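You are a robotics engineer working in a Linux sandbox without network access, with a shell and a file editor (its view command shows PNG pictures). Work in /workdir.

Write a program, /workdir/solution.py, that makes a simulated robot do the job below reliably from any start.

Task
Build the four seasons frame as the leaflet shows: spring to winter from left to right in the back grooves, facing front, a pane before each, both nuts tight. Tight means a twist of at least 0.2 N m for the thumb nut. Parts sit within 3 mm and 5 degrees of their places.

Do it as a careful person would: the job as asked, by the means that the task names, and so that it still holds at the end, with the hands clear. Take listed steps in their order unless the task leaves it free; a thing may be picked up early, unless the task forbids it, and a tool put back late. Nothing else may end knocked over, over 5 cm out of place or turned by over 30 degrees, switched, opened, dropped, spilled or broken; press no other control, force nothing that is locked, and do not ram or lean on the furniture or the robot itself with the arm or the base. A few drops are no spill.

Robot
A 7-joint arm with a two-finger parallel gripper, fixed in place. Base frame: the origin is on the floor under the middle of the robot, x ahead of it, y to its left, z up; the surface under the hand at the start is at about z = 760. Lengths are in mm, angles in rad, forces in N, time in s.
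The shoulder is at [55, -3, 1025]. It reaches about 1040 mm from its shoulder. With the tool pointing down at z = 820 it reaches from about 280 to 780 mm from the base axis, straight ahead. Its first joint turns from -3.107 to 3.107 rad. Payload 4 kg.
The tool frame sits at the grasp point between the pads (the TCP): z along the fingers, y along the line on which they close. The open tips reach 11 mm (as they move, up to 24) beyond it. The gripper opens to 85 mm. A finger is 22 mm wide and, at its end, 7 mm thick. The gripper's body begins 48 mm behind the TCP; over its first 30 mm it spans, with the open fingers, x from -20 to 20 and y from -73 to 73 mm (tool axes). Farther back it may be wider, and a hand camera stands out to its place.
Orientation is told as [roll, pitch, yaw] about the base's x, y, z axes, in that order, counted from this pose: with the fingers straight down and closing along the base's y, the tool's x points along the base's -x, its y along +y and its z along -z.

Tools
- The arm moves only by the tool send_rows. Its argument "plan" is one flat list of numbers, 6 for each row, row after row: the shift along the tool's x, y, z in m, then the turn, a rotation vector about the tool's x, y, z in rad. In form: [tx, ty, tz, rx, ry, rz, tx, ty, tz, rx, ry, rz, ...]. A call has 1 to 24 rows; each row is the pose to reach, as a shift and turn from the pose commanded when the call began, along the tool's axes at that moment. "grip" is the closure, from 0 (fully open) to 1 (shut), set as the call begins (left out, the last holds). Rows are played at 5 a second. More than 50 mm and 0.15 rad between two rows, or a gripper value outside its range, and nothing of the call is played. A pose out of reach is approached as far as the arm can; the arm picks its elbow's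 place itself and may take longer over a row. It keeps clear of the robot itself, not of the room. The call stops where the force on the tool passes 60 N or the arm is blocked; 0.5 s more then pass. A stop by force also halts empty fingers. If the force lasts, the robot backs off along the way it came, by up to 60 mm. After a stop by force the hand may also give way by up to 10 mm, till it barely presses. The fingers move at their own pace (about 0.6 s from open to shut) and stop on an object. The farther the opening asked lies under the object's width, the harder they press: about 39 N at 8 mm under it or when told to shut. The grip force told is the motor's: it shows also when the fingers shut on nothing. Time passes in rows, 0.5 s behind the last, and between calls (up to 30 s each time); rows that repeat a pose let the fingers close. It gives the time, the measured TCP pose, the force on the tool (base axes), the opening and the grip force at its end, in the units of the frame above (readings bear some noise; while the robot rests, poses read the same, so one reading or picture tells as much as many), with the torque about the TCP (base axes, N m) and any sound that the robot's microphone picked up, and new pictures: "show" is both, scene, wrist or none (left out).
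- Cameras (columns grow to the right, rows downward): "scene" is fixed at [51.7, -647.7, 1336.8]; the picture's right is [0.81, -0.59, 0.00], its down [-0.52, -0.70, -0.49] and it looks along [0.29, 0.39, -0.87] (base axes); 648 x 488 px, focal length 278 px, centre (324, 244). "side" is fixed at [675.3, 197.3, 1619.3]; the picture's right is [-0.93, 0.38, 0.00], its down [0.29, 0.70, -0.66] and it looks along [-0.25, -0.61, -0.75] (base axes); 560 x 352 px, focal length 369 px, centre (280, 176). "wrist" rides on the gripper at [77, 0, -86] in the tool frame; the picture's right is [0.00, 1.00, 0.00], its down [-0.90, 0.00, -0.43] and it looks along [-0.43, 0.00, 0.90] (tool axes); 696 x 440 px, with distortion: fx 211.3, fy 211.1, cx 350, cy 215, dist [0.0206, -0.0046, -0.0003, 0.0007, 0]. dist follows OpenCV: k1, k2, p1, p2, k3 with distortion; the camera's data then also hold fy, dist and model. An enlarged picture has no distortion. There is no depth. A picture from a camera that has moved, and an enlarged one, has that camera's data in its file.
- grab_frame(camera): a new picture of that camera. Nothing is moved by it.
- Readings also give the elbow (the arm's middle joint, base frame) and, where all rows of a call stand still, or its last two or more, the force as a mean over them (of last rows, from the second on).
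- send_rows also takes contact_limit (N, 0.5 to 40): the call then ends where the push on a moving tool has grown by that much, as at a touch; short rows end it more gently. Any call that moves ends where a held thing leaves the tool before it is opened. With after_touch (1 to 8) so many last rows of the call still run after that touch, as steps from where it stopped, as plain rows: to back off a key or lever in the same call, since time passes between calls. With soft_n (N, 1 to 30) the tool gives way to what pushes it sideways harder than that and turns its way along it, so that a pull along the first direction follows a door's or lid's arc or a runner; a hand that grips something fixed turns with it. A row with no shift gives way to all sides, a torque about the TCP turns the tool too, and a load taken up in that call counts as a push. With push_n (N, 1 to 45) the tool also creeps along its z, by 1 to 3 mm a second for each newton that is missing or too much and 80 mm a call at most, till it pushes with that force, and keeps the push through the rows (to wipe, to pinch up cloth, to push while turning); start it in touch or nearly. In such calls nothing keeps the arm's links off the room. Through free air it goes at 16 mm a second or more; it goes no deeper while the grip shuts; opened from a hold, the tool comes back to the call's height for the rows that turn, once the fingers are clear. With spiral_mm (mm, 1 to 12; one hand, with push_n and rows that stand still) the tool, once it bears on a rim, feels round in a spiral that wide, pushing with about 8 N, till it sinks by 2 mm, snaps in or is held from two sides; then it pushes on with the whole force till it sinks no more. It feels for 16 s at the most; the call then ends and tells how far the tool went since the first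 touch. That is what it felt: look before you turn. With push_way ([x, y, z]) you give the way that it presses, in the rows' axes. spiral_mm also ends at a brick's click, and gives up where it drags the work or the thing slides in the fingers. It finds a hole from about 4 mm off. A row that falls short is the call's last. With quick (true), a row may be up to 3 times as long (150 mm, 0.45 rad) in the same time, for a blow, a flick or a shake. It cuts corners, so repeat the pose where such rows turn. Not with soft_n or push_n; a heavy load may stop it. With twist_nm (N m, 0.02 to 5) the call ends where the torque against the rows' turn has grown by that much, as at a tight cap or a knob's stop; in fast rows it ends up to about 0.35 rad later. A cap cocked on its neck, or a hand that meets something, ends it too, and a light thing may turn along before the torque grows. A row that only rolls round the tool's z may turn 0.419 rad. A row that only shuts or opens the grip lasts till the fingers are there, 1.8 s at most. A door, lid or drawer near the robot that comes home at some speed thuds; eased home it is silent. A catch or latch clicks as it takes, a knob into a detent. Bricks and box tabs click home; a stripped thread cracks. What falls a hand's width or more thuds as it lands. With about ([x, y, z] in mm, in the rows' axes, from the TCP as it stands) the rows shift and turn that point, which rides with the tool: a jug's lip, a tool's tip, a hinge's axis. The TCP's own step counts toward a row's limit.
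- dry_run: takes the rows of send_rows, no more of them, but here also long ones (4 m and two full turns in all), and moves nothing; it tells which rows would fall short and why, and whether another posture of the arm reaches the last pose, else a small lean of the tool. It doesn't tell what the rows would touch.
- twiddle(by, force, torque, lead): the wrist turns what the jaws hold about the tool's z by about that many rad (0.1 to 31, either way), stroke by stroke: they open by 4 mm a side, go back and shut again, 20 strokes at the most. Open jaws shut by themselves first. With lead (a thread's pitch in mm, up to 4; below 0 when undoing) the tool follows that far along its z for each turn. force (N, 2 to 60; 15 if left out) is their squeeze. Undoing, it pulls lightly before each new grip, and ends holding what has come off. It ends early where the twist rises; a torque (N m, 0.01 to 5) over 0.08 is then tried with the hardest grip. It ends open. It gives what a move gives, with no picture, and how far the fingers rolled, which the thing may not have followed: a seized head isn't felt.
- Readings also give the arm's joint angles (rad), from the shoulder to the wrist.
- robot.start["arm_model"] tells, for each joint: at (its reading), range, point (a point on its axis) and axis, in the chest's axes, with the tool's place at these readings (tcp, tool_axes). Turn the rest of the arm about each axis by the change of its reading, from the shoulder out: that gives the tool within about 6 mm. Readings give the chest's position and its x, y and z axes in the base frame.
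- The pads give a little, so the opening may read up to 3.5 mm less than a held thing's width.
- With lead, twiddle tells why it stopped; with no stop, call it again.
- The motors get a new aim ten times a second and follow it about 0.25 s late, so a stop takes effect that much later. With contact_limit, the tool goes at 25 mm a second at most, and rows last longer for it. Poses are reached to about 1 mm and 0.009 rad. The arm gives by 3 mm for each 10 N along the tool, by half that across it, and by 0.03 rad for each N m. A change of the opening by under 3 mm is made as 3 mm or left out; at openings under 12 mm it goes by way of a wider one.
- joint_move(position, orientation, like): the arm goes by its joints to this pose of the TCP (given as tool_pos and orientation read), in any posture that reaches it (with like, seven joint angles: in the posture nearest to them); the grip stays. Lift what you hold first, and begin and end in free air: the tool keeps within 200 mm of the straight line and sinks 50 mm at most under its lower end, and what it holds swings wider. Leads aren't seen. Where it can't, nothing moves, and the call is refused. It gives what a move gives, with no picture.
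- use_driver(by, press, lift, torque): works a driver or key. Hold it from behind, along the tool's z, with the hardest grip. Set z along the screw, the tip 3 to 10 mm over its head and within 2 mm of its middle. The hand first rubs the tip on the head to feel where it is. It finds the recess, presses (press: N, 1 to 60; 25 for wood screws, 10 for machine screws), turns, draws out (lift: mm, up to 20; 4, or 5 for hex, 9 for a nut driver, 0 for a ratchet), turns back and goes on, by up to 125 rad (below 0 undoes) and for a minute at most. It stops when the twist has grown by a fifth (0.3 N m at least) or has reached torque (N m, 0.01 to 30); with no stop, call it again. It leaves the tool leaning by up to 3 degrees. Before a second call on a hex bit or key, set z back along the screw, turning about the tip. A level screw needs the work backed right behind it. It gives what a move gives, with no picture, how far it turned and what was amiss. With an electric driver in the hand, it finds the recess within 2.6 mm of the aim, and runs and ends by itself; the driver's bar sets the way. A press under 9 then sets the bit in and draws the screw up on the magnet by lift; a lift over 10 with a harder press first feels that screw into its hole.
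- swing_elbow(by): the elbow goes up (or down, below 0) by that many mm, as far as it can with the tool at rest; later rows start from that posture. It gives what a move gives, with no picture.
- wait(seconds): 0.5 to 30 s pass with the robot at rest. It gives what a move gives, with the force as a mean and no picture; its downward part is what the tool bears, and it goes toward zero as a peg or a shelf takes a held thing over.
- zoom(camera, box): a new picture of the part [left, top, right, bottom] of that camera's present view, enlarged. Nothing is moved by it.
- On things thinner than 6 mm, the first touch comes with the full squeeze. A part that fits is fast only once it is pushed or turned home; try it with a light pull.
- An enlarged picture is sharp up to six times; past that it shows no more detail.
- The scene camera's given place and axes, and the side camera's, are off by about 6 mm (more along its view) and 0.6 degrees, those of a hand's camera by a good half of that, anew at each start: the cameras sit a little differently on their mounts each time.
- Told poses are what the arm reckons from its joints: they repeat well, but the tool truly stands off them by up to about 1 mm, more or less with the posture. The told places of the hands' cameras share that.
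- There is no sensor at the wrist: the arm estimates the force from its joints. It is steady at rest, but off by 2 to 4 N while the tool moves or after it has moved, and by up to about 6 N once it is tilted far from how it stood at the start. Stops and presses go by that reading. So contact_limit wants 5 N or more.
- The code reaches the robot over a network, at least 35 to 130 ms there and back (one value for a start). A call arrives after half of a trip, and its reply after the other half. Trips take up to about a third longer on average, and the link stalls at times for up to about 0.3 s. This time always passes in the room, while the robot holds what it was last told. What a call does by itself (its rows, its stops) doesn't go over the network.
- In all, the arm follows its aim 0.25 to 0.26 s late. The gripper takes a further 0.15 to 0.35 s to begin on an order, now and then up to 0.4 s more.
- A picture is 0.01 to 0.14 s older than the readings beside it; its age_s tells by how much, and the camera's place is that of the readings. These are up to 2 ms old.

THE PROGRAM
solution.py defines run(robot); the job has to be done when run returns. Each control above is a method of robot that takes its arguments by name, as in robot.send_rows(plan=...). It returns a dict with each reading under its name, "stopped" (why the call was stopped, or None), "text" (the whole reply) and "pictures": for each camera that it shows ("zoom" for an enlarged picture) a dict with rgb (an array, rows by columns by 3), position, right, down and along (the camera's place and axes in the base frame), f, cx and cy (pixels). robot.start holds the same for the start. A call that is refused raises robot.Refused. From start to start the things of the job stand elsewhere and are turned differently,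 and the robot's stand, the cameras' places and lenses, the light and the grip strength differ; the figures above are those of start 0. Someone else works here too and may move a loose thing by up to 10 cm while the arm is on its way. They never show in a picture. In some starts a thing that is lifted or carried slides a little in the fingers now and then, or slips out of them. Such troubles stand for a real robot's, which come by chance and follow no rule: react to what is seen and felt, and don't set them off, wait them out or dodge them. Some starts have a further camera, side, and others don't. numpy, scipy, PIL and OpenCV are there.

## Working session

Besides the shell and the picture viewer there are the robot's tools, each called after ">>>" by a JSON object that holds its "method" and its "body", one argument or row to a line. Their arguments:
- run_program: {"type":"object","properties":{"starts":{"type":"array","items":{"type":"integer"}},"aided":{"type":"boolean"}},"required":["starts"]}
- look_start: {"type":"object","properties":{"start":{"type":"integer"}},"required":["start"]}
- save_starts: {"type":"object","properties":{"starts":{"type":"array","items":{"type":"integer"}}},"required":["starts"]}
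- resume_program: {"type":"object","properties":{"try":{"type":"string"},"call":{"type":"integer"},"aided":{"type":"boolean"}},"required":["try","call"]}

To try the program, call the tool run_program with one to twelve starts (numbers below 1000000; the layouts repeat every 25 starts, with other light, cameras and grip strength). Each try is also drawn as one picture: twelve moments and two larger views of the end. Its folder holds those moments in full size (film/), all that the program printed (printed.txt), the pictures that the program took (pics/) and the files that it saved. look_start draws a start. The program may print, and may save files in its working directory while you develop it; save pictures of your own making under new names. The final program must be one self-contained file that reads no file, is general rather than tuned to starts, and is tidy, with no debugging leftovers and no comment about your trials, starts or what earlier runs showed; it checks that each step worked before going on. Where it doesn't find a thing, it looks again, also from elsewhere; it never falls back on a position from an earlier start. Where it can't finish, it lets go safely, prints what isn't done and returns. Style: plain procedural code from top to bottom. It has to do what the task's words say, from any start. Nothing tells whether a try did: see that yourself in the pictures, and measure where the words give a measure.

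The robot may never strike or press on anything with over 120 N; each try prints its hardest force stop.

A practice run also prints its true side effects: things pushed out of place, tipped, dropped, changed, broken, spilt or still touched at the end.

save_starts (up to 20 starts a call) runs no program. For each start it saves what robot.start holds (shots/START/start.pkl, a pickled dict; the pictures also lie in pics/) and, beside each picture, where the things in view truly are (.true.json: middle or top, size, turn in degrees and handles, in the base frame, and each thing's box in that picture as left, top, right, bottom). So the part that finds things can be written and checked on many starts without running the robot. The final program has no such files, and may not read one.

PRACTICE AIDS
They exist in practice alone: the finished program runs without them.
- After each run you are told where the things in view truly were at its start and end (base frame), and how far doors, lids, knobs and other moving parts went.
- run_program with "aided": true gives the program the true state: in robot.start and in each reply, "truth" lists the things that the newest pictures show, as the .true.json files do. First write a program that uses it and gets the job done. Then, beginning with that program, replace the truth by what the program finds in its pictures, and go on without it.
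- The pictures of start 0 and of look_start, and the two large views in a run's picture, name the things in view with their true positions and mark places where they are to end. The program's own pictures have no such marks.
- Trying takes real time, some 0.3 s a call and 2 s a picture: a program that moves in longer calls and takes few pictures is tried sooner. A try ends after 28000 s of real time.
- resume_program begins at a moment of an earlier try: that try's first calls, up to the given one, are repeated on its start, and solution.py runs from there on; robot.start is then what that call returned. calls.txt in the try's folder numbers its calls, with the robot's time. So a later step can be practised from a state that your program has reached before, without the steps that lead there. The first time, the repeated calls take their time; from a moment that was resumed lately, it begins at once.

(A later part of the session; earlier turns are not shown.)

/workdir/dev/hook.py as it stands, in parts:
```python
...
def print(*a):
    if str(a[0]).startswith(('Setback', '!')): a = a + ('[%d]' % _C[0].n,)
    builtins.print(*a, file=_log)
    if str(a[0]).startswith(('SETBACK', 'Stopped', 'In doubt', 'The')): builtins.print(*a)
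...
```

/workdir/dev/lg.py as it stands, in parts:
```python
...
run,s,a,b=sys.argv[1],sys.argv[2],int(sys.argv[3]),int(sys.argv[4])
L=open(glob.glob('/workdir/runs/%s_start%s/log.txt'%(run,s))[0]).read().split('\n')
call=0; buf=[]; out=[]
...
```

>>> {"method": "run_program", "body": {
  "starts": [320,321,322,323,324,325,326,327,328,329,330,331],
  "aided": true
}}

```text
start 320: the program ran to its end; ended at 1067 s after 625 calls; force stops 0; side effects: none; picture: runs/031_start320/film.png
truly, at the start (base frame, mm): frame post middle [329.0, -461.0, 821.0], turned -131.0 degrees; frame post middle [380.0, -506.0, 821.0], turned -131.0 degrees; frame post middle [431.0, -551.0, 821.0], turned -131.0 degrees; spring picture middle [698.0, -205.0, 811.0], turned -135.0 degrees; clear pane middle [672.0, -44.0, 811.0], turned -135.0 degrees; summer picture middle [605.0, -112.0, 811.0], turned -135.0 degrees; clear pane middle [719.0, -91.0, 811.0], turned -135.0 degrees; autumn picture middle [745.0, -252.0, 811.0], turned -135.0 degrees; clear pane middle [766.0, -137.0, 811.0], turned -135.0 degrees; winter picture middle [651.0, -159.0, 811.0], turned -135.0 degrees; clear pane middle [813.0, -184.0, 811.0], turned -135.0 degrees; top rail middle [279.0, -563.0, 781.0], turned -41.0 degrees; thumb nut middle [269.0, -405.0, 774.0], turned -146.0 degrees; thumb nut middle [240.0, -445.0, 774.0], turned -131.0 degrees; frame base middle [506.0, -329.0, 824.0], turned -135.0 degrees; frame post board middle [315.0, -522.0, 772.0], turned -131.0 degrees
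truly, at the end (base frame, mm): frame post middle [551.0, -284.0, 817.0], turned -135.0 degrees; frame post middle [506.0, -329.0, 817.0], turned -135.0 degrees; frame post middle [461.0, -374.0, 817.0], turned -135.0 degrees; spring picture middle [577.0, -265.0, 823.0], turned -134.0 degrees; clear pane middle [435.0, -393.0, 823.0], turned -135.0 degrees; summer picture middle [531.0, -309.0, 823.0], turned -135.0 degrees; autumn picture middle [486.0, -355.0, 823.0], turned -135.0 degrees; clear pane middle [524.0, -303.0, 823.0], turned 45.0 degrees; winter picture middle [442.0, -400.0, 823.0], turned -135.0 degrees; clear pane middle [570.0, -259.0, 823.0], turned -135.0 degrees; top rail middle [506.0, -329.0, 873.0], turned -135.0 degrees; thumb nut middle [597.0, -238.0, 890.0], turned 135.0 degrees; thumb nut middle [415.0, -420.0, 890.0], turned 127.0 degrees; frame base middle [506.0, -329.0, 824.0], turned -135.0 degrees; picture board middle [709.0, -149.0, 772.0], turned -135.0 degrees; milk jug middle [955.0, -311.0, 810.0], turned 145.0 degrees
The frame is built and both nuts are tight.

start 321: the program ran to its end; ended at 1761 s after 1043 calls; force stops 0; side effects: none; picture: runs/031_start321/film.png
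truly, at the start (base frame, mm): frame post middle [187.0, -619.0, 821.0], turned -132.0 degrees; frame post middle [238.0, -665.0, 821.0], turned -132.0 degrees; frame post middle [289.0, -710.0, 821.0], turned -132.0 degrees; spring picture middle [526.0, -317.0, 811.0], turned -136.0 degrees; clear pane middle [504.0, -156.0, 811.0], turned -136.0 degrees; summer picture middle [435.0, -222.0, 811.0], turned -136.0 degrees; clear pane middle [550.0, -203.0, 811.0], turned -136.0 degrees; autumn picture middle [572.0, -365.0, 811.0], turned -136.0 degrees; clear pane middle [595.0, -251.0, 811.0], turned -136.0 degrees; winter picture middle [480.0, -270.0, 811.0], turned -136.0 degrees; clear pane middle [641.0, -298.0, 811.0], turned -136.0 degrees; top rail middle [136.0, -721.0, 781.0], turned -42.0 degrees; thumb nut middle [139.0, -556.0, 774.0], turned -132.0 degrees; thumb nut middle [79.0, -604.0, 774.0], turned -46.0 degrees; frame base middle [364.0, -470.0, 824.0], turned -135.0 degrees
truly, at the end (base frame, mm): frame post middle [408.0, -425.0, 817.0], turned 43.0 degrees; frame post middle [363.0, -469.0, 817.0], turned -135.0 degrees; frame post middle [318.0, -513.0, 817.0], turned 45.0 degrees; spring picture middle [435.0, -406.0, 823.0], turned -136.0 degrees; clear pane middle [291.0, -532.0, 823.0], turned 44.0 degrees; summer picture middle [389.0, -451.0, 823.0], turned -136.0 degrees; clear pane middle [337.0, -487.0, 823.0], turned -136.0 degrees; autumn picture middle [344.0, -494.0, 823.0], turned -136.0 degrees; clear pane middle [382.0, -443.0, 823.0], turned 44.0 degrees; winter picture middle [298.0, -540.0, 823.0], turned -135.0 degrees; clear pane middle [428.0, -399.0, 823.0], turned -136.0 degrees; top rail middle [363.0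, -469.0, 873.0], turned -135.0 degrees; thumb nut middle [271.0, -559.0, 890.0], turned 168.0 degrees; thumb nut middle [455.0, -379.0, 890.0], turned 162.0 degrees; frame base middle [363.0, -469.0, 824.0], turned -136.0 degrees; picture board middle [540.0, -263.0, 772.0], turned -136.0 degrees
The frame is built and both nuts are tight.

start 322: the program ran to its end; ended at 2018 s after 1185 calls; force stops 0; side effects: none; picture: runs/031_start322/film.png
truly, at the start (base frame, mm): frame post middle [332.0, -469.0, 821.0], turned -132.0 degrees; frame post middle [383.0, -514.0, 821.0], turned -132.0 degrees; frame post middle [433.0, -560.0, 821.0], turned -132.0 degrees; spring picture middle [694.0, -209.0, 811.0], turned -137.0 degrees; clear pane middle [675.0, -47.0, 811.0], turned -137.0 degrees; summer picture middle [604.0, -112.0, 811.0], turned -137.0 degrees; clear pane middle [720.0, -95.0, 811.0], turned -137.0 degrees; autumn picture middle [739.0, -257.0, 811.0], turned -137.0 degrees; clear pane middle [764.0, -143.0, 811.0], turned -137.0 degrees; winter picture middle [649.0, -160.0, 811.0], turned -137.0 degrees; clear pane middle [809.0, -192.0, 811.0], turned -137.0 degrees; top rail middle [281.0, -572.0, 781.0], turned -42.0 degrees; thumb nut middle [283.0, -406.0, 774.0], turned -132.0 degrees; thumb nut middle [242.0, -453.0, 774.0], turned -132.0 degrees; frame base middle [506.0, -329.0, 824.0], turned -135.0 degrees; picture board middle [707.0, -153.0, 772.0], turned -137.0 degrees
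truly, at the end (base frame, mm): frame post middle [550.0, -285.0, 817.0], turned 45.0 degrees; frame post middle [505.0, -329.0, 817.0], turned -136.0 degrees; frame post middle [460.0, -375.0, 817.0], turned -134.0 degrees; spring picture middle [576.0, -265.0, 823.0], turned -134.0 degrees; clear pane middle [434.0, -394.0, 823.0], turned 45.0 degrees; summer picture middle [531.0, -311.0, 823.0], turned -136.0 degrees; clear pane middle [479.0, -348.0, 823.0], turned -135.0 degrees; autumn picture middle [485.0, -355.0, 823.0], turned -135.0 degrees; clear pane middle [524.0, -303.0, 823.0], turned -135.0 degrees; winter picture middle [441.0, -400.0, 823.0], turned -135.0 degrees; clear pane middle [568.0, -259.0, 823.0], turned -135.0 degrees; top rail middle [281.0, -572.0, 781.0], turned -42.0 degrees; thumb nut middle [283.0, -406.0, 774.0], turned -132.0 degrees; thumb nut middle [242.0, -453.0, 774.0], turned -132.0 degrees; frame base middle [505.0, -330.0, 824.0], turned -135.0 degrees; picture board middle [721.0, -144.0, 772.0], turned -133.0 degrees
Stopped: gave up on a pane

start 323: the program ran to its end; ended at 1063 s after 612 calls; force stops 0; side effects: none; picture: runs/031_start323/film.png
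truly, at the start (base frame, mm): frame post middle [285.0, -449.0, 821.0], turned -137.0 degrees; frame post middle [331.0, -499.0, 821.0], turned -137.0 degrees; frame post middle [377.0, -549.0, 821.0], turned -137.0 degrees; spring picture middle [657.0, -176.0, 811.0], turned -134.0 degrees; clear pane middle [629.0, -15.0, 811.0], turned -134.0 degrees; summer picture middle [562.0, -84.0, 811.0], turned -134.0 degrees; clear pane middle [676.0, -61.0, 811.0], turned -134.0 degrees; autumn picture middle [705.0, -222.0, 811.0], turned -134.0 degrees; clear pane middle [724.0, -107.0, 811.0], turned -134.0 degrees; winter picture middle [610.0, -130.0, 811.0], turned -134.0 degrees; clear pane middle [771.0, -153.0, 811.0], turned -134.0 degrees; top rail middle [224.0, -545.0, 781.0], turned -47.0 degrees; thumb nut middle [239.0, -361.0, 774.0], turned -138.0 degrees; thumb nut middle [209.0, -409.0, 774.0], turned 23.0 degrees; frame post board middle [265.0, -508.0, 772.0], turned -137.0 degrees; frame base middle [470.0, -294.0, 824.0], turned -135.0 degrees
truly, at the end (base frame, mm): frame post middle [515.0, -249.0, 817.0], turned -136.0 degrees; frame post middle [470.0, -293.0, 817.0], turned -135.0 degrees; frame post middle [425.0, -338.0, 817.0], turned -135.0 degrees; spring picture middle [540.0, -230.0, 823.0], turned -135.0 degrees; clear pane middle [399.0, -358.0, 823.0], turned -135.0 degrees; summer picture middle [496.0, -275.0, 823.0], turned -135.0 degrees; clear pane middle [445.0, -312.0, 823.0], turned -135.0 degrees; autumn picture middle [451.0, -318.0, 823.0], turned -135.0 degrees; clear pane middle [489.0, -267.0, 823.0], turned -135.0 degrees; winter picture middle [406.0, -365.0, 823.0], turned -135.0 degrees; clear pane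 middle [535.0, -223.0, 823.0], turned 45.0 degrees; top rail middle [470.0, -294.0, 873.0], turned -135.0 degrees; thumb nut middle [561.0, -203.0, 890.0], turned -82.0 degrees; thumb nut middle [379.0, -385.0, 890.0], turned -26.0 degrees; frame base middle [470.0, -294.0, 824.0], turned -135.0 degrees; picture board middle [666.0, -118.0, 772.0], turned -134.0 degrees
The frame is built and both nuts are tight.

start 324: the program ran to its end; ended at 1066 s after 657 calls; force stops 0; side effects: none; picture: runs/031_start324/film.png
truly, at the start (base frame, mm): frame post middle [334.0, -526.0, 821.0], turned -137.0 degrees; frame post middle [381.0, -575.0, 821.0], turned -137.0 degrees; frame post middle [427.0, -625.0, 821.0], turned -137.0 degrees; spring picture middle [673.0, -255.0, 811.0], turned -139.0 degrees; clear pane middle [659.0, -92.0, 811.0], turned -139.0 degrees; summer picture middle [586.0, -155.0, 811.0], turned -139.0 degrees; clear pane middle [702.0, -142.0, 811.0], turned -139.0 degrees; autumn picture middle [717.0, -304.0, 811.0], turned -139.0 degrees; clear pane middle [746.0, -191.0, 811.0], turned -139.0 degrees; winter picture middle [630.0, -205.0, 811.0], turned -139.0 degrees; clear pane middle [789.0, -241.0, 811.0], turned -139.0 degrees; top rail middle [274.0, -623.0, 781.0], turned -47.0 degrees; thumb nut middle [291.0, -479.0, 774.0], turned 177.0 degrees; thumb nut middle [247.0, -501.0, 774.0], turned -137.0 degrees; frame base middle [505.0, -400.0, 824.0], turned -135.0 degrees; picture board middle [688.0, -199.0, 772.0], turned -139.0 degrees
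truly, at the end (base frame, mm): frame post middle [550.0, -355.0, 817.0], turned -136.0 degrees; frame post middle [505.0, -400.0, 817.0], turned -135.0 degrees; frame post middle [460.0, -445.0, 817.0], turned -135.0 degrees; spring picture middle [577.0, -335.0, 823.0], turned -135.0 degrees; clear pane middle [435.0, -464.0, 823.0], turned 45.0 degrees; summer picture middle [530.0, -380.0, 823.0], turned -135.0 degrees; clear pane middle [479.0, -419.0, 823.0], turned 45.0 degrees; autumn picture middle [486.0, -425.0, 823.0], turned -135.0 degrees; clear pane middle [524.0, -374.0, 823.0], turned -134.0 degrees; winter picture middle [441.0, -470.0, 823.0], turned -135.0 degrees; clear pane middle [569.0, -329.0, 823.0], turned -135.0 degrees; top rail middle [505.0, -399.0, 873.0], turned -135.0 degrees; thumb nut middle [596.0, -308.0, 890.0], turned 67.0 degrees; thumb nut middle [414.0, -491.0, 890.0], turned 156.0 degrees; frame base middle [505.0, -400.0, 824.0], turned -135.0 degrees; picture board middle [689.0, -199.0, 772.0], turned -139.0 degrees
The frame is built and both nuts are tight.

start 325: the program ran to its end; ended at 1502 s after 892 calls; force stops 0; side effects: none; picture: runs/031_start325/film.png
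truly, at the start (base frame, mm): frame post middle [259.0, -594.0, 821.0], turned -126.0 degrees; frame post middle [315.0, -634.0, 821.0], turned -126.0 degrees; frame post middle [370.0, -674.0, 821.0], turned -126.0 degrees; spring picture middle [655.0, -279.0, 811.0], turned -137.0 degrees; clear pane middle [636.0, -117.0, 811.0], turned -137.0 degrees; summer picture middle [565.0, -182.0, 811.0], turned -137.0 degrees; clear pane middle [680.0, -165.0, 811.0], turned -137.0 degrees; autumn picture middle [699.0, -327.0, 811.0], turned -137.0 degrees; clear pane middle [725.0, -214.0, 811.0], turned -137.0 degrees; winter picture middle [610.0, -230.0, 811.0], turned -137.0 degrees; clear pane middle [770.0, -262.0, 811.0], turned -137.0 degrees; top rail middle [219.0, -701.0, 781.0], turned -36.0 degrees; thumb nut middle [234.0, -513.0, 771.0], turned -8.0 degrees; thumb nut middle [203.0, -580.0, 774.0], turned 97.0 degrees; frame base middle [470.0, -435.0, 824.0], turned -135.0 degrees; picture board middle [668.0, -223.0, 772.0], turned -137.0 degrees
truly, at the end (base frame, mm): frame post middle [514.0, -390.0, 817.0], turned -135.0 degrees; frame post middle [469.0, -434.0, 817.0], turned -135.0 degrees; frame post middle [424.0, -479.0, 817.0], turned -135.0 degrees; spring picture middle [541.0, -370.0, 823.0], turned -135.0 degrees; clear pane middle [398.0, -498.0, 823.0], turned 44.0 degrees; summer picture middle [495.0, -415.0, 823.0], turned -135.0 degrees; clear pane middle [443.0, -454.0, 823.0], turned -136.0 degrees; autumn picture middle [450.0, -460.0, 823.0], turned -136.0 degrees; clear pane middle [488.0, -409.0, 823.0], turned -135.0 degrees; winter picture middle [404.0, -505.0, 823.0], turned -136.0 degrees; clear pane middle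 [533.0, -365.0, 823.0], turned -136.0 degrees; top rail middle [470.0, -434.0, 873.0], turned 44.0 degrees; thumb nut middle [377.0, -524.0, 890.0], turned 146.0 degrees; thumb nut middle [561.0, -344.0, 890.0], turned 10.0 degrees; frame base middle [469.0, -434.0, 824.0], turned -135.0 degrees; picture board middle [669.0, -224.0, 772.0], turned -137.0 degrees
The frame is built and both nuts are tight.

start 326: the program ran to its end; ended at 1171 s after 671 calls; force stops 0; side effects: none; picture: runs/031_start326/film.png
truly, at the start (base frame, mm): frame post middle [156.0, -629.0, 821.0], turned -129.0 degrees; frame post middle [209.0, -671.0, 821.0], turned -129.0 degrees; frame post middle [262.0, -714.0, 821.0], turned -129.0 degrees; spring picture middle [563.0, -344.0, 811.0], turned -136.0 degrees; clear pane middle [542.0, -182.0, 811.0], turned -136.0 degrees; summer picture middle [472.0, -249.0, 811.0], turned -136.0 degrees; clear pane middle [587.0, -230.0, 811.0], turned -136.0 degrees; autumn picture middle [609.0, -392.0, 811.0], turned -136.0 degrees; clear pane middle [633.0, -278.0, 811.0], turned -136.0 degrees; winter picture middle [518.0, -296.0, 811.0], turned -136.0 degrees; clear pane middle [678.0, -326.0, 811.0], turned -136.0 degrees; top rail middle [111.0, -733.0, 781.0], turned -39.0 degrees; thumb nut middle [105.0, -568.0, 774.0], turned -129.0 degrees; thumb nut middle [66.0, -617.0, 774.0], turned -129.0 degrees; frame base middle [364.0, -470.0, 824.0], turned -135.0 degrees; picture board middle [576.0, -288.0, 772.0], turned -136.0 degrees
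truly, at the end (base frame, mm): frame post middle [408.0, -427.0, 817.0], turned -135.0 degrees; frame post middle [364.0, -471.0, 817.0], turned -135.0 degrees; frame post middle [319.0, -516.0, 817.0], turned -134.0 degrees; spring picture middle [434.0, -408.0, 823.0], turned -135.0 degrees; summer picture middle [390.0, -453.0, 823.0], turned -135.0 degrees; clear pane middle [338.0, -490.0, 823.0], turned -135.0 degrees; autumn picture middle [345.0, -497.0, 823.0], turned -136.0 degrees; clear pane middle [383.0, -446.0, 823.0], turned -135.0 degrees; winter picture middle [300.0, -542.0, 823.0], turned -136.0 degrees; clear pane middle [427.0, -401.0, 823.0], turned 46.0 degrees; top rail middle [363.0, -471.0, 873.0], turned -135.0 degrees; thumb nut middle [455.0, -380.0, 890.0], turned -154.0 degrees; thumb nut middle [272.0, -562.0, 890.0], turned -180.0 degrees; frame base middle [364.0, -471.0, 824.0], turned -135.0 degrees; picture board middle [595.0, -275.0, 772.0], turned -141.0 degrees; milk jug middle [813.0, -453.0, 810.0], turned 145.0 degrees
The frame is built and both nuts are tight.

start 327: the program ran to its end; ended at 1253 s after 643 calls; force stops 0; side effects: none; picture: runs/031_start327/film.png
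truly, at the start (base frame, mm): frame post middle [286.0, -457.0, 821.0], turned -139.0 degrees; frame post middle [330.0, -509.0, 821.0], turned -139.0 degrees; frame post middle [374.0, -561.0, 821.0], turned -139.0 degrees; spring picture middle [653.0, -133.0, 811.0], turned -132.0 degrees; clear pane middle [620.0, 27.0, 811.0], turned -132.0 degrees; summer picture middle [555.0, -45.0, 811.0], turned -132.0 degrees; clear pane middle [669.0, -18.0, 811.0], turned -132.0 degrees; autumn picture middle [702.0, -178.0, 811.0], turned -132.0 degrees; clear pane middle [718.0, -62.0, 811.0], turned -132.0 degrees; winter picture middle [604.0, -89.0, 811.0], turned -132.0 degrees; clear pane middle [766.0, -107.0, 811.0], turned -132.0 degrees; top rail middle [222.0, -552.0, 781.0], turned -49.0 degrees; thumb nut middle [235.0, -406.0, 774.0], turned -17.0 degrees; thumb nut middle [199.0, -429.0, 774.0], turned -139.0 degrees; frame post board middle [263.0, -516.0, 772.0], turned -139.0 degrees; frame base middle [470.0, -293.0, 824.0], turned -135.0 degrees
truly, at the end (base frame, mm): frame post middle [515.0, -249.0, 817.0], turned -134.0 degrees; frame post middle [471.0, -294.0, 817.0], turned -135.0 degrees; frame post middle [426.0, -338.0, 817.0], turned -135.0 degrees; spring picture middle [541.0, -229.0, 823.0], turned -134.0 degrees; clear pane middle [399.0, -358.0, 823.0], turned -136.0 degrees; summer picture middle [497.0, -274.0, 823.0], turned -134.0 degrees; clear pane middle [444.0, -313.0, 823.0], turned -136.0 degrees; autumn picture middle [452.0, -319.0, 823.0], turned -136.0 degrees; clear pane middle [484.0, -260.0, 823.0], turned 45.0 degrees; winter picture middle [406.0, -365.0, 823.0], turned -136.0 degrees; clear pane middle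 [767.0, -107.0, 811.0], turned -132.0 degrees; top rail middle [222.0, -552.0, 781.0], turned -49.0 degrees; thumb nut middle [235.0, -406.0, 774.0], turned -17.0 degrees; thumb nut middle [199.0, -429.0, 774.0], turned -139.0 degrees; frame base middle [470.0, -294.0, 824.0], turned -135.0 degrees; picture board middle [663.0, -77.0, 772.0], turned -132.0 degrees
Stopped: gave up on a pane

start 328: the program ran to its end; ended at 1288 s after 767 calls; force stops 0; side effects: none; picture: runs/031_start328/film.png
truly, at the start (base frame, mm): frame post middle [306.0, -555.0, 821.0], turned -123.0 degrees; frame post middle [363.0, -592.0, 821.0], turned -123.0 degrees; frame post middle [420.0, -629.0, 821.0], turned -123.0 degrees; spring picture middle [671.0, -255.0, 811.0], turned -136.0 degrees; clear pane middle [647.0, -94.0, 811.0], turned -136.0 degrees; summer picture middle [578.0, -161.0, 811.0], turned -136.0 degrees; clear pane middle [693.0, -141.0, 811.0], turned -136.0 degrees; autumn picture middle [717.0, -302.0, 811.0], turned -136.0 degrees; clear pane middle [739.0, -188.0, 811.0], turned -136.0 degrees; winter picture middle [624.0, -208.0, 811.0], turned -136.0 degrees; clear pane middle [785.0, -235.0, 811.0], turned -136.0 degrees; top rail middle [272.0, -664.0, 781.0], turned -33.0 degrees; thumb nut middle [248.0, -501.0, 774.0], turned -123.0 degrees; thumb nut middle [215.0, -553.0, 774.0], turned -123.0 degrees; frame base middle [505.0, -400.0, 824.0], turned -135.0 degrees; frame post board middle [302.0, -618.0, 772.0], turned -123.0 degrees
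truly, at the end (base frame, mm): frame post middle [550.0, -355.0, 817.0], turned -134.0 degrees; frame post middle [505.0, -400.0, 817.0], turned -135.0 degrees; frame post middle [461.0, -444.0, 817.0], turned -134.0 degrees; spring picture middle [577.0, -336.0, 823.0], turned -135.0 degrees; clear pane middle [435.0, -464.0, 823.0], turned -135.0 degrees; summer picture middle [531.0, -381.0, 823.0], turned -135.0 degrees; clear pane middle [479.0, -418.0, 823.0], turned 45.0 degrees; autumn picture middle [487.0, -425.0, 823.0], turned -135.0 degrees; clear pane middle [524.0, -375.0, 823.0], turned -135.0 degrees; winter picture middle [441.0, -471.0, 823.0], turned -135.0 degrees; clear pane middle [569.0, -329.0, 823.0], turned 45.0 degrees; top rail middle [505.0, -400.0, 873.0], turned -135.0 degrees; thumb nut middle [597.0, -308.0, 890.0], turned 150.0 degrees; thumb nut middle [415.0, -491.0, 890.0], turned 171.0 degrees; frame base middle [506.0, -400.0, 824.0], turned -135.0 degrees; picture board middle [682.0, -198.0, 772.0], turned -136.0 degrees
The frame is built and both nuts are tight.

start 329: the program ran to its end; ended at 1474 s after 863 calls; force stops 0; side effects: none; picture: runs/031_start329/film.png
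truly, at the start (base frame, mm): frame post middle [179.0, -606.0, 821.0], turned -132.0 degrees; frame post middle [230.0, -651.0, 821.0], turned -132.0 degrees; frame post middle [280.0, -697.0, 821.0], turned -132.0 degrees; spring picture middle [551.0, -328.0, 811.0], turned -128.0 degrees; clear pane middle [506.0, -171.0, 811.0], turned -128.0 degrees; summer picture middle [447.0, -246.0, 811.0], turned -128.0 degrees; clear pane middle [558.0, -211.0, 811.0], turned -128.0 degrees; autumn picture middle [603.0, -368.0, 811.0], turned -128.0 degrees; clear pane middle [610.0, -252.0, 811.0], turned -128.0 degrees; winter picture middle [499.0, -287.0, 811.0], turned -128.0 degrees; clear pane middle [662.0, -293.0, 811.0], turned -128.0 degrees; top rail middle [128.0, -708.0, 781.0], turned -42.0 degrees; thumb nut middle [152.0, -539.0, 774.0], turned 10.0 degrees; thumb nut middle [89.0, -589.0, 774.0], turned -132.0 degrees; frame base middle [364.0, -470.0, 824.0], turned -135.0 degrees; frame post board middle [165.0, -667.0, 772.0], turned -132.0 degrees
truly, at the end (base frame, mm): frame post middle [411.0, -425.0, 817.0], turned -133.0 degrees; frame post middle [366.0, -470.0, 817.0], turned -134.0 degrees; frame post middle [322.0, -515.0, 817.0], turned -135.0 degrees; spring picture middle [436.0, -405.0, 823.0], turned -135.0 degrees; summer picture middle [392.0, -451.0, 823.0], turned -135.0 degrees; clear pane middle [340.0, -489.0, 823.0], turned -135.0 degrees; autumn picture middle [348.0, -496.0, 823.0], turned -135.0 degrees; clear pane middle [384.0, -444.0, 823.0], turned 45.0 degrees; winter picture middle [303.0, -542.0, 823.0], turned -135.0 degrees; clear pane middle [429.0, -399.0, 823.0], turned -134.0 degrees; top rail middle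 [367.0, -470.0, 873.0], turned 45.0 degrees; thumb nut middle [457.0, -378.0, 890.0], turned -52.0 degrees; thumb nut middle [275.0, -562.0, 890.0], turned 175.0 degrees; frame base middle [366.0, -470.0, 824.0], turned -135.0 degrees; picture board middle [592.0, -257.0, 772.0], turned -134.0 degrees; milk jug middle [813.0, -453.0, 810.0], turned 145.0 degrees
The frame is built and both nuts are tight.

start 330: the program ran to its end; ended at 1058 s after 662 calls; force stops 0; side effects: none; picture: runs/031_start330/film.png
truly, at the start (base frame, mm): frame post middle [219.0, -564.0, 821.0], turned -135.0 degrees; frame post middle [267.0, -611.0, 821.0], turned -135.0 degrees; frame post middle [316.0, -659.0, 821.0], turned -135.0 degrees; spring picture middle [580.0, -276.0, 811.0], turned -130.0 degrees; clear pane middle [540.0, -118.0, 811.0], turned -130.0 degrees; summer picture middle [479.0, -192.0, 811.0], turned -130.0 degrees; clear pane middle [591.0, -160.0, 811.0], turned -130.0 degrees; autumn picture middle [631.0, -318.0, 811.0], turned -130.0 degrees; clear pane middle [642.0, -202.0, 811.0], turned -130.0 degrees; winter picture middle [530.0, -234.0, 811.0], turned -130.0 degrees; clear pane middle [692.0, -244.0, 811.0], turned -130.0 degrees; top rail middle [163.0, -663.0, 781.0], turned -45.0 degrees; thumb nut middle [182.0, -505.0, 774.0], turned -71.0 degrees; thumb nut middle [152.0, -540.0, 774.0], turned -144.0 degrees; frame post board middle [202.0, -624.0, 772.0], turned -135.0 degrees; frame base middle [400.0, -435.0, 824.0], turned -135.0 degrees
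truly, at the end (base frame, mm): frame post middle [444.0, -390.0, 817.0], turned -135.0 degrees; frame post middle [399.0, -435.0, 817.0], turned -135.0 degrees; frame post middle [355.0, -480.0, 817.0], turned -135.0 degrees; spring picture middle [470.0, -370.0, 823.0], turned -135.0 degrees; clear pane middle [329.0, -499.0, 823.0], turned -136.0 degrees; summer picture middle [425.0, -415.0, 823.0], turned -135.0 degrees; clear pane middle [373.0, -454.0, 823.0], turned -135.0 degrees; autumn picture middle [380.0, -461.0, 823.0], turned -135.0 degrees; clear pane middle [419.0, -409.0, 823.0], turned -135.0 degrees; winter picture middle [335.0, -506.0, 823.0], turned -135.0 degrees; clear pane middle [464.0, -364.0, 823.0], turned -136.0 degrees; top rail middle [399.0, -435.0, 873.0], turned -135.0 degrees; thumb nut middle [490.0, -343.0, 890.0], turned 174.0 degrees; thumb nut middle [309.0, -526.0, 890.0], turned 131.0 degrees; frame base middle [399.0, -435.0, 824.0], turned -135.0 degrees; picture board middle [587.0, -219.0, 772.0], turned -130.0 degrees
The frame is built and both nuts are tight.

start 331: the program ran to its end; ended at 1469 s after 878 calls; force stops 0; side effects: none; picture: runs/031_start331/film.png
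truly, at the start (base frame, mm): frame post middle [273.0, -546.0, 821.0], turned -133.0 degrees; frame post middle [323.0, -593.0, 821.0], turned -133.0 degrees; frame post middle [372.0, -639.0, 821.0], turned -133.0 degrees; spring picture middle [631.0, -265.0, 811.0], turned -132.0 degrees; clear pane middle [598.0, -105.0, 811.0], turned -132.0 degrees; summer picture middle [533.0, -176.0, 811.0], turned -132.0 degrees; clear pane middle [647.0, -149.0, 811.0], turned -132.0 degrees; autumn picture middle [679.0, -309.0, 811.0], turned -132.0 degrees; clear pane middle [696.0, -194.0, 811.0], turned -132.0 degrees; winter picture middle [582.0, -220.0, 811.0], turned -132.0 degrees; clear pane middle [744.0, -238.0, 811.0], turned -132.0 degrees; top rail middle [219.0, -646.0, 781.0], turned -43.0 degrees; thumb nut middle [240.0, -444.0, 772.0], turned 150.0 degrees; thumb nut middle [169.0, -512.0, 774.0], turned -167.0 degrees; picture board middle [640.0, -208.0, 772.0], turned -132.0 degrees; frame base middle [435.0, -400.0, 824.0], turned -135.0 degrees
truly, at the end (base frame, mm): frame post middle [479.0, -355.0, 817.0], turned 45.0 degrees; frame post middle [435.0, -399.0, 817.0], turned -134.0 degrees; frame post middle [390.0, -444.0, 817.0], turned -134.0 degrees; spring picture middle [506.0, -336.0, 823.0], turned -135.0 degrees; clear pane middle [364.0, -464.0, 823.0], turned -136.0 degrees; summer picture middle [460.0, -380.0, 823.0], turned -135.0 degrees; clear pane middle [409.0, -418.0, 823.0], turned -134.0 degrees; autumn picture middle [416.0, -425.0, 823.0], turned -134.0 degrees; clear pane middle [453.0, -373.0, 823.0], turned -135.0 degrees; winter picture middle [371.0, -471.0, 823.0], turned -136.0 degrees; clear pane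 middle [498.0, -329.0, 823.0], turned -135.0 degrees; top rail middle [435.0, -399.0, 873.0], turned 45.0 degrees; thumb nut middle [526.0, -308.0, 890.0], turned 39.0 degrees; thumb nut middle [344.0, -491.0, 890.0], turned 129.0 degrees; frame base middle [435.0, -399.0, 824.0], turned -135.0 degrees; picture board middle [640.0, -208.0, 772.0], turned -133.0 degrees
The frame is built and both nuts are tight.
```

```bash
cd /workdir; cat > dev/att.py <<'EOF'
import glob,re,sys
for d in sorted(glob.glob('/workdir/runs/%s_*'%sys.argv[1])):
    cur=[];out=[];nb=0;c0=0
    for l in open(d+'/log.txt'):
        if l.startswith('! drop'): cur.append('D')
        elif l.startswith('Setback'):
            cur.append('s' if 'slipped' in l else 'm' if 'get round' in l else '<'+l[9:40].strip()+'>')
        elif '# regrasp' in l: cur.append('r')
        elif '# pinch' in l: cur.append('p')
        elif '# drag' in l: cur.append('h')
        elif l.startswith('== check'):
            w=l.split(); b=w[-1].count('b')
            if b>nb:
                if len(cur)>int(sys.argv[2]): out.append('%d[%d-%s]:%s'%(nb,c0,w[3],''.join(cur)))
                cur=[];nb=b;c0=int(w[3])
    print(d[-3:],' '.join(out),'END %d:'%c0+''.join(cur) if cur else '')
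EOF
python3 dev/att.py 031 4; grep -h "# rail" runs/031_*/log.txt | sed -E "s/ +/ /g; s/'top rail', array//g"
```

```text
320  
321 2[135-255]:Dsrrr 7[449-691]:Dsrr<a pane did not go into its groo><hile letting go: a pane did not>rr 
322 0[0-141]:Dsrsrr 3[256-408]:Dsrrrrr 8[695-919]:Dsr<a pane did not go into its groo><hile letting go: a pane did not>srr END 943:shhhhhhhhprr
323  
324  
325 2[135-239]:Dshrmr 3[239-414]:Dsrr<a picture did not go into its g> 
326 10[329-540]:Dshrmrmrmhrmrmrr 
327  END 361:Dsrrmrmrmrm<a pane lies where the hand can'><a pane lies where the hand can'><a pane lies where the hand can'><a pane lies where the hand can'><a pane lies where the hand can'><a pane lies where the hand can'><a pane lies where the hand can'><a pane lies where the hand can'>
328 3[87-230]:Dshrr 4[230-352]:Dsrrrr 5[352-500]:Dsrrrrr 
329 7[258-508]:Dsrmrmrmrmhrm<the arm did not reach its pose>rmprr 8[508-617]:Dshrmrr 
330 4[114-209]:Dsr<the base is not where it was [1><hile letting go: the base is no> 
331 4[188-337]:Dsrrrrr 10[648-736]:Dsr<the base is not where it was [6><hile letting go: the base is no> 
 # rail False (([-0.6, 0.7, 0.5]), -135.0, 180) (([-0.5, 0.7, -0.1]), -135.0, 180)
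 # rail False (([-0.3, -0.1, 0.6]), -136.0, 180) (([-0.2, -0.1, 0.6]), -136.0, 180)
 # rail False (([0.5, 0.5, 2.3]), -136.0, 1) (([0.6, 0.6, 0.3]), -136.0, 1)
 # rail False (([-0.4, -0.5, 0.9]), -135.0, 180) (([-0.3, -0.7, -0.7]), -135.0, 180)
 # rail False (([-0.2, -0.2, 1.5]), 45.0, 180) (([-0.1, -0.3, -0.1]), 45.0, 180)
 # rail False (([ 0.2, -0.4, 0.7]), -135.0, 0) (([ 0.3, -0.4, 0.5]), -135.0, 0)
 # rail False (([-0.4, 0. , 2.8]), -135.0, 0) (([-0.4, 0.1, 1.7]), -135.0, 0)
 # rail False (([-4.7, -0.7, -4.8]), 46.0, 0) (([-0. , -0.8, -1.6]), 46.0, 0)
 # rail True (([-4. , -0.8, -3.2]), 46.0, 4) (([-3.9, -0.8, -3.2]), 46.0, 4)
 # rail True (([ 2.1, -1. , 4.6]), 46.0, 0) (([ 2.2, -1. , 4.6]), 46.0, 0)
 # rail False (([ 1.7, -0.2, 2.6]), 45.0, 1) (([-0.6, -0.3, 3.3]), 45.0, 1)
 # rail False (([-0.8, -0.7, -0.5]), -135.0, 2) (([-0.7, -0.8, 0.4]), -135.0, 2)
 # rail False (([ 0.2, -0.6, -0.1]), 45.0, 0) (([ 0.3, -0.7, -0.7]), 45.0, 0)
```

```bash
cd /workdir; cat > dev/st.py <<'EOF'
# st.py RUN START a b : story of a recovery
import glob,re,sys
d=glob.glob('/workdir/runs/%s_start%s'%tuple(sys.argv[1:3]))[0]; a,b=map(int,sys.argv[3:5]); c=0
for l in open(d+'/log.txt'):
    if l.startswith('== check'): c=int(l.split()[3])
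    if a<=c<b and re.search(r'^!|^Setback|# (found|regrasp|pinch|drag|truth|likeness|touch|seated)|missed|match_loose|measure_held|^==|  down',l):
        l=re.sub(r'array|[()\',]|checkpoint|frame|clear','',l); l=re.sub(r'(\d)\.(?!\d)',r'\1',l); l=re.sub(' +',' ',l).replace('[ ','[').replace(' ]',']')
        print(l.split(' d [')[0].split(' F [')[0].strip()[:130] if l[0]!='=' else l[:14])
EOF
python3 dev/st.py 031 327 361 520; echo; python3 dev/st.py 031 328 230 500
```

```text
== call 361 t 
! drop 9 pane 0.3 [368]
Setback: a pane slipped out of the fingers [370]
== call 373 t 
fit267 match_loose q=0.65 n=189 [621.9 -135 783.8] yaw 32.0 lean 89.8
# found pane pane [-0.8 -0.9 1] -148.0 90
# regrasp 56.0 tool z [0.24 0.83 -0.5] rest [[0.0 0.0 1.0] [-31.7 -4.8 60.0]] [-0 0.5 -0.87]
# touch 0.95
fit268 measure_held q=0.38 n=152 [-33.3 0.4 76.3] yaw 89.9 lean 145.4
# truth pane [-1 -7.9 -0.8] 39.0 1
# touch -0.14
fit270 measure_held q=0.47 n=130 [-31.7 0.3 77.5] yaw 89.7 lean 147.0
# truth pane [-0.6 -11 -0.6] 39.0 1
# touch 0.13
fit272 measure_held q=0.40 n=152 [-32.2 0.3 77] yaw 89.9 lean 146.6
# truth pane [-0.7 -11.1 -0.3] 39.0 2
# touch 0.21
fit274 measure_held q=0.42 n=152 [-32.9 0.4 76.3] yaw 90.3 lean 146.3
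# truth pane [-0.8 -9.6 -0.4] 39.0 3
== call 446 t 
fit306 match_loose q=0.48 n=219 [485 -259.7 779.9] yaw 44.8 lean 0.1
# found pane pane [-0.8 0.4 0] 45.0 0
# regrasp 3 tool z [-0 0 -1] rest [[0.0 0.0 1.0] [-31.7 -4.8 60.0]] [-0 0 -1]
missed t=772 [0.1 1.1 -8 -0.7 0.2 -0.1]
Setback: the fingers did not get round a pane [454]
== call 457 t 
fit341 match_loose q=0.65 n=198 [484.4 -259.8 865.6] yaw 44.8 lean 179.7
# found pane pane [-0.6 0.4 0] 45.0 0
# regrasp 3 tool z [-0 0 -1] rest [[0.0 0.0 1.0] [-31.7 -4.8 60.0]] [0 0 -1]
missed t=805 [-0.3 -2.8 -7.5 0.9 -0.1 -0.3]
Setback: the fingers did not get round a pane [471]
== call 474 t 
fit376 match_loose q=0.54 n=193 [484.5 -260 865.7] yaw 44.9 lean 179.6
# found pane pane [-0.7 0.4 0] 45.0 0
# regrasp 3 tool z [0.26 -0 -0.97] rest [[0.0 0.0 1.0] [-31.7 -4.8 60.0]] [-0.26 -0 -0.97]
missed t=844 [-0.5 -2.4 -10 0.8 -0.2 0.1]
Setback: the fingers did not get round a pane [490]
== call 493 t 
fit411 match_loose q=0.67 n=193 [484.4 -259.9 865.6] yaw 44.9 lean 179.7
# found pane pane [-0.4 0.5 0] 45.0 0
# regrasp 3 tool z [-0.26 0 -0.97] rest [[0.0 0.0 1.0] [-31.7 -4.8 60.0]] [0.26 0 -0.97]
missed t=878 [0.4 2.9 -10.1 -0.8 0 0]
Setback: the fingers did not get round a pane [507]
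== call 510 t 
fit446 match_loose q=0.60 n=203 [484.8 -260 779.8] yaw 44.9 lean 0.3
# found pane pane [-0.4 0.4 0] 45.0 0
Setback: a pane lies where the hand cant get at it [524]

== call 230 t 
! drop 4 picture 0.5 [237]
Setback: a picture slipped out of the fingers [239]
== call 242 t 
fit191 match_loose q=0.51 n=139 [480.5 -253.9 761] yaw -135.4 lean 90.1
# likeness [0.09 0 0 0.04]
# found picture winter picture [0.1 -0.5 0.9] -135.0 90
# regrasp 56.0 tool z [-0 -0 -1] rest [[1.0 -0.3 0.0] [-9.4 12.7 89.5]] [0 -0 -1]
# touch 0.27
fit192 measure_held q=0.55 n=151 [71.8 -0.1 18.8] yaw 90.2 lean 89.2
# truth winter picture [-0.2 0.8 0.5] -62.0 90
down t=433 [0.2 -1.1 0.2 0.1 0 -0]
== call 271 t 
fit195 match_loose q=0.54 n=248 [520.6 -402.6 868.4] yaw -62.3 lean 90.4
# likeness [0 0.17 0.12 0]
# found picture winter picture [-0.8 0.9 0.2] -62.0 90
# regrasp 56.0 tool z [-0.83 0.25 -0.5] rest [[-0.5 -0.0 0.9] [22.5 -100.0 -19.2]] [0.88 -0 -0.48]
# touch -0.83
fit196 measure_held q=0.68 n=168 [-23.2 -0 45.4] yaw -89.8 lean 150.0
# truth winter picture [0.1 1.1 1] -45.0 31
down t=474 [0.4 0.6 -0.8 0 0.1 -0.1]
== call 295 t 
fit227 match_loose q=0.66 n=134 [415.4 -349.2 759.6] yaw -46.5 lean 90.4
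# likeness [0.88 0 0 0.16]
# found picture winter picture [-0.2 0.6 -0.7] -46.0 90
# regrasp 56.0 tool z [-0 0 -1] rest [[1.0 -0.3 0.0] [-9.4 12.7 89.5]] [-0 -0 -1]
# touch 0.53
fit228 measure_held q=0.55 n=150 [-14.7 -0.1 18.2] yaw 90.4 lean 87.6
# truth winter picture [-0.3 -1.3 0.3] 117.0 90
down t=524 [-0.3 0.3 -1.1 -0.2 -0.1 0.3]
== call 319 t 
fit231 match_loose q=0.53 n=248 [522.6 -402 867.6] yaw 117.4 lean 89.9
# likeness [0.9 0 0 0.16]
# found picture winter picture [-0 -1.4 0.5] 118.0 90
# regrasp 56.0 tool z [-0.83 0.26 -0.5] rest [[0.0 0.0 1.0] [95.1 4.8 60.0]] [-0 0.5 -0.87]
# touch 0.36
fit232 measure_held q=0.48 n=163 [-29.6 -0 62.9] yaw 90.3 lean 149.8
# truth winter picture [0.5 -1.2 -0.7] -136.0 0
== call 346 t 
fit236 match_loose q=0.60 n=119 [442.8 -470.9 779.3] yaw -135.1 lean 0.8
# likeness [0.61 0 0 0]
# found picture winter picture [1 -0.6 0] -135.0 0
== call 352 t 
! drop 5 picture 0.8 [359]
Setback: a picture slipped out of the fingers [361]
== call 364 t 
fit273 match_loose q=0.56 n=178 [644.7 -363.4 760.3] yaw 163.4 lean 89.3
# likeness [0.05 0 0 0.01]
# found picture spring picture [-0.2 -0.5 0.4] 164.0 90
# regrasp 56.0 tool z [0 0 -1] rest [[1.0 -0.3 0.0] [-9.4 12.7 89.5]] [0 -0 -1]
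# touch 0.54
fit274 measure_held q=0.45 n=120 [28.1 0.3 18.2] yaw 90.4 lean 88.4
# truth spring picture [0.3 0.8 1.4] 117.0 90
down t=648 [0.1 -0 0.3 0 0.1 0.3]
== call 393 t 
fit277 match_loose q=0.58 n=249 [520.9 -402.3 868.1] yaw -62.2 lean 89.8
# likeness [0 0.08 0.01 0]
# found picture spring picture [-0.8 0.7 0.6] 118.0 90
# regrasp 56.0 tool z [-0.83 0.25 -0.5] rest [[0.0 0.0 1.0] [-95.1 4.8 60.0]] [0 0.5 -0.87]
# touch 0.68
fit278 measure_held q=0.65 n=154 [-30 -0.4 62.7] yaw -90.0 lean 149.8
# truth spring picture [-0.7 0.8 -0.8] -135.0 180
== call 419 t 
fit292 match_loose q=0.48 n=122 [577.1 -335.7 779.5] yaw 44.9 lean 0.4
# likeness [0 0 0 0.79]
# found picture spring picture [0.2 0.1 -0] -135.0 180
# regrasp 3 tool z [0 -0 -1] rest [[0.5 -0.0 -0.9] [-22.5 -100.0 54.1]] [0.52 0 -0.85]
# touch 0.41
fit293 measure_held q=0.56 n=70 [0.5 -0.4 -1] yaw 0.2 lean 0.1
# truth spring picture [-0.9 0.5 -0.2] 135.0 149
down t=739 [-0.8 -0.1 -0.3 0 0 0.1]
== call 444 t 
fit324 match_loose q=0.58 n=149 [480.6 -286 759.8] yaw 135.5 lean 89.5
# likeness [0.96 0 0 0]
# found picture spring picture [0.1 0.6 0.5] 136.0 90
# regrasp 56.0 tool z [0 0 -1] rest [[1.0 -0.3 0.0] [-9.4 12.7 89.5]] [-0 -0 -1]
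# touch 0.32
fit325 measure_held q=0.54 n=150 [-13.7 -0.2 18.3] yaw 89.8 lean 87.4
# truth spring picture [0.3 -2.1 0.3] 118.0 90
down t=786 [0.3 0.4 -0.3 -0.3 0.1 -0.2]
== call 468 t 
fit328 match_loose q=0.51 n=247 [522.6 -402.1 867.5] yaw 117.6 lean 89.9
# likeness [0.96 0 0 0]
# found picture spring picture [0.3 -1.4 0.4] 118.0 90
# regrasp 56.0 tool z [-0.83 0.26 -0.5] rest [[0.0 0.0 1.0] [-95.1 4.8 60.0]] [-0 0.5 -0.87]
# touch 0.24
fit329 measure_held q=0.43 n=162 [-29.9 -0.1 62.8] yaw 89.9 lean 149.7
# truth spring picture [-0.1 -0.6 -0.3] -135.0 0
== call 494 t 
fit333 match_loose q=0.64 n=133 [577.6 -336.8 778.8] yaw -135.1 lean 0.3
# likeness [0.81 0 0 0]
# found picture spring picture [-0.2 -0.7 0] -135.0 0
```

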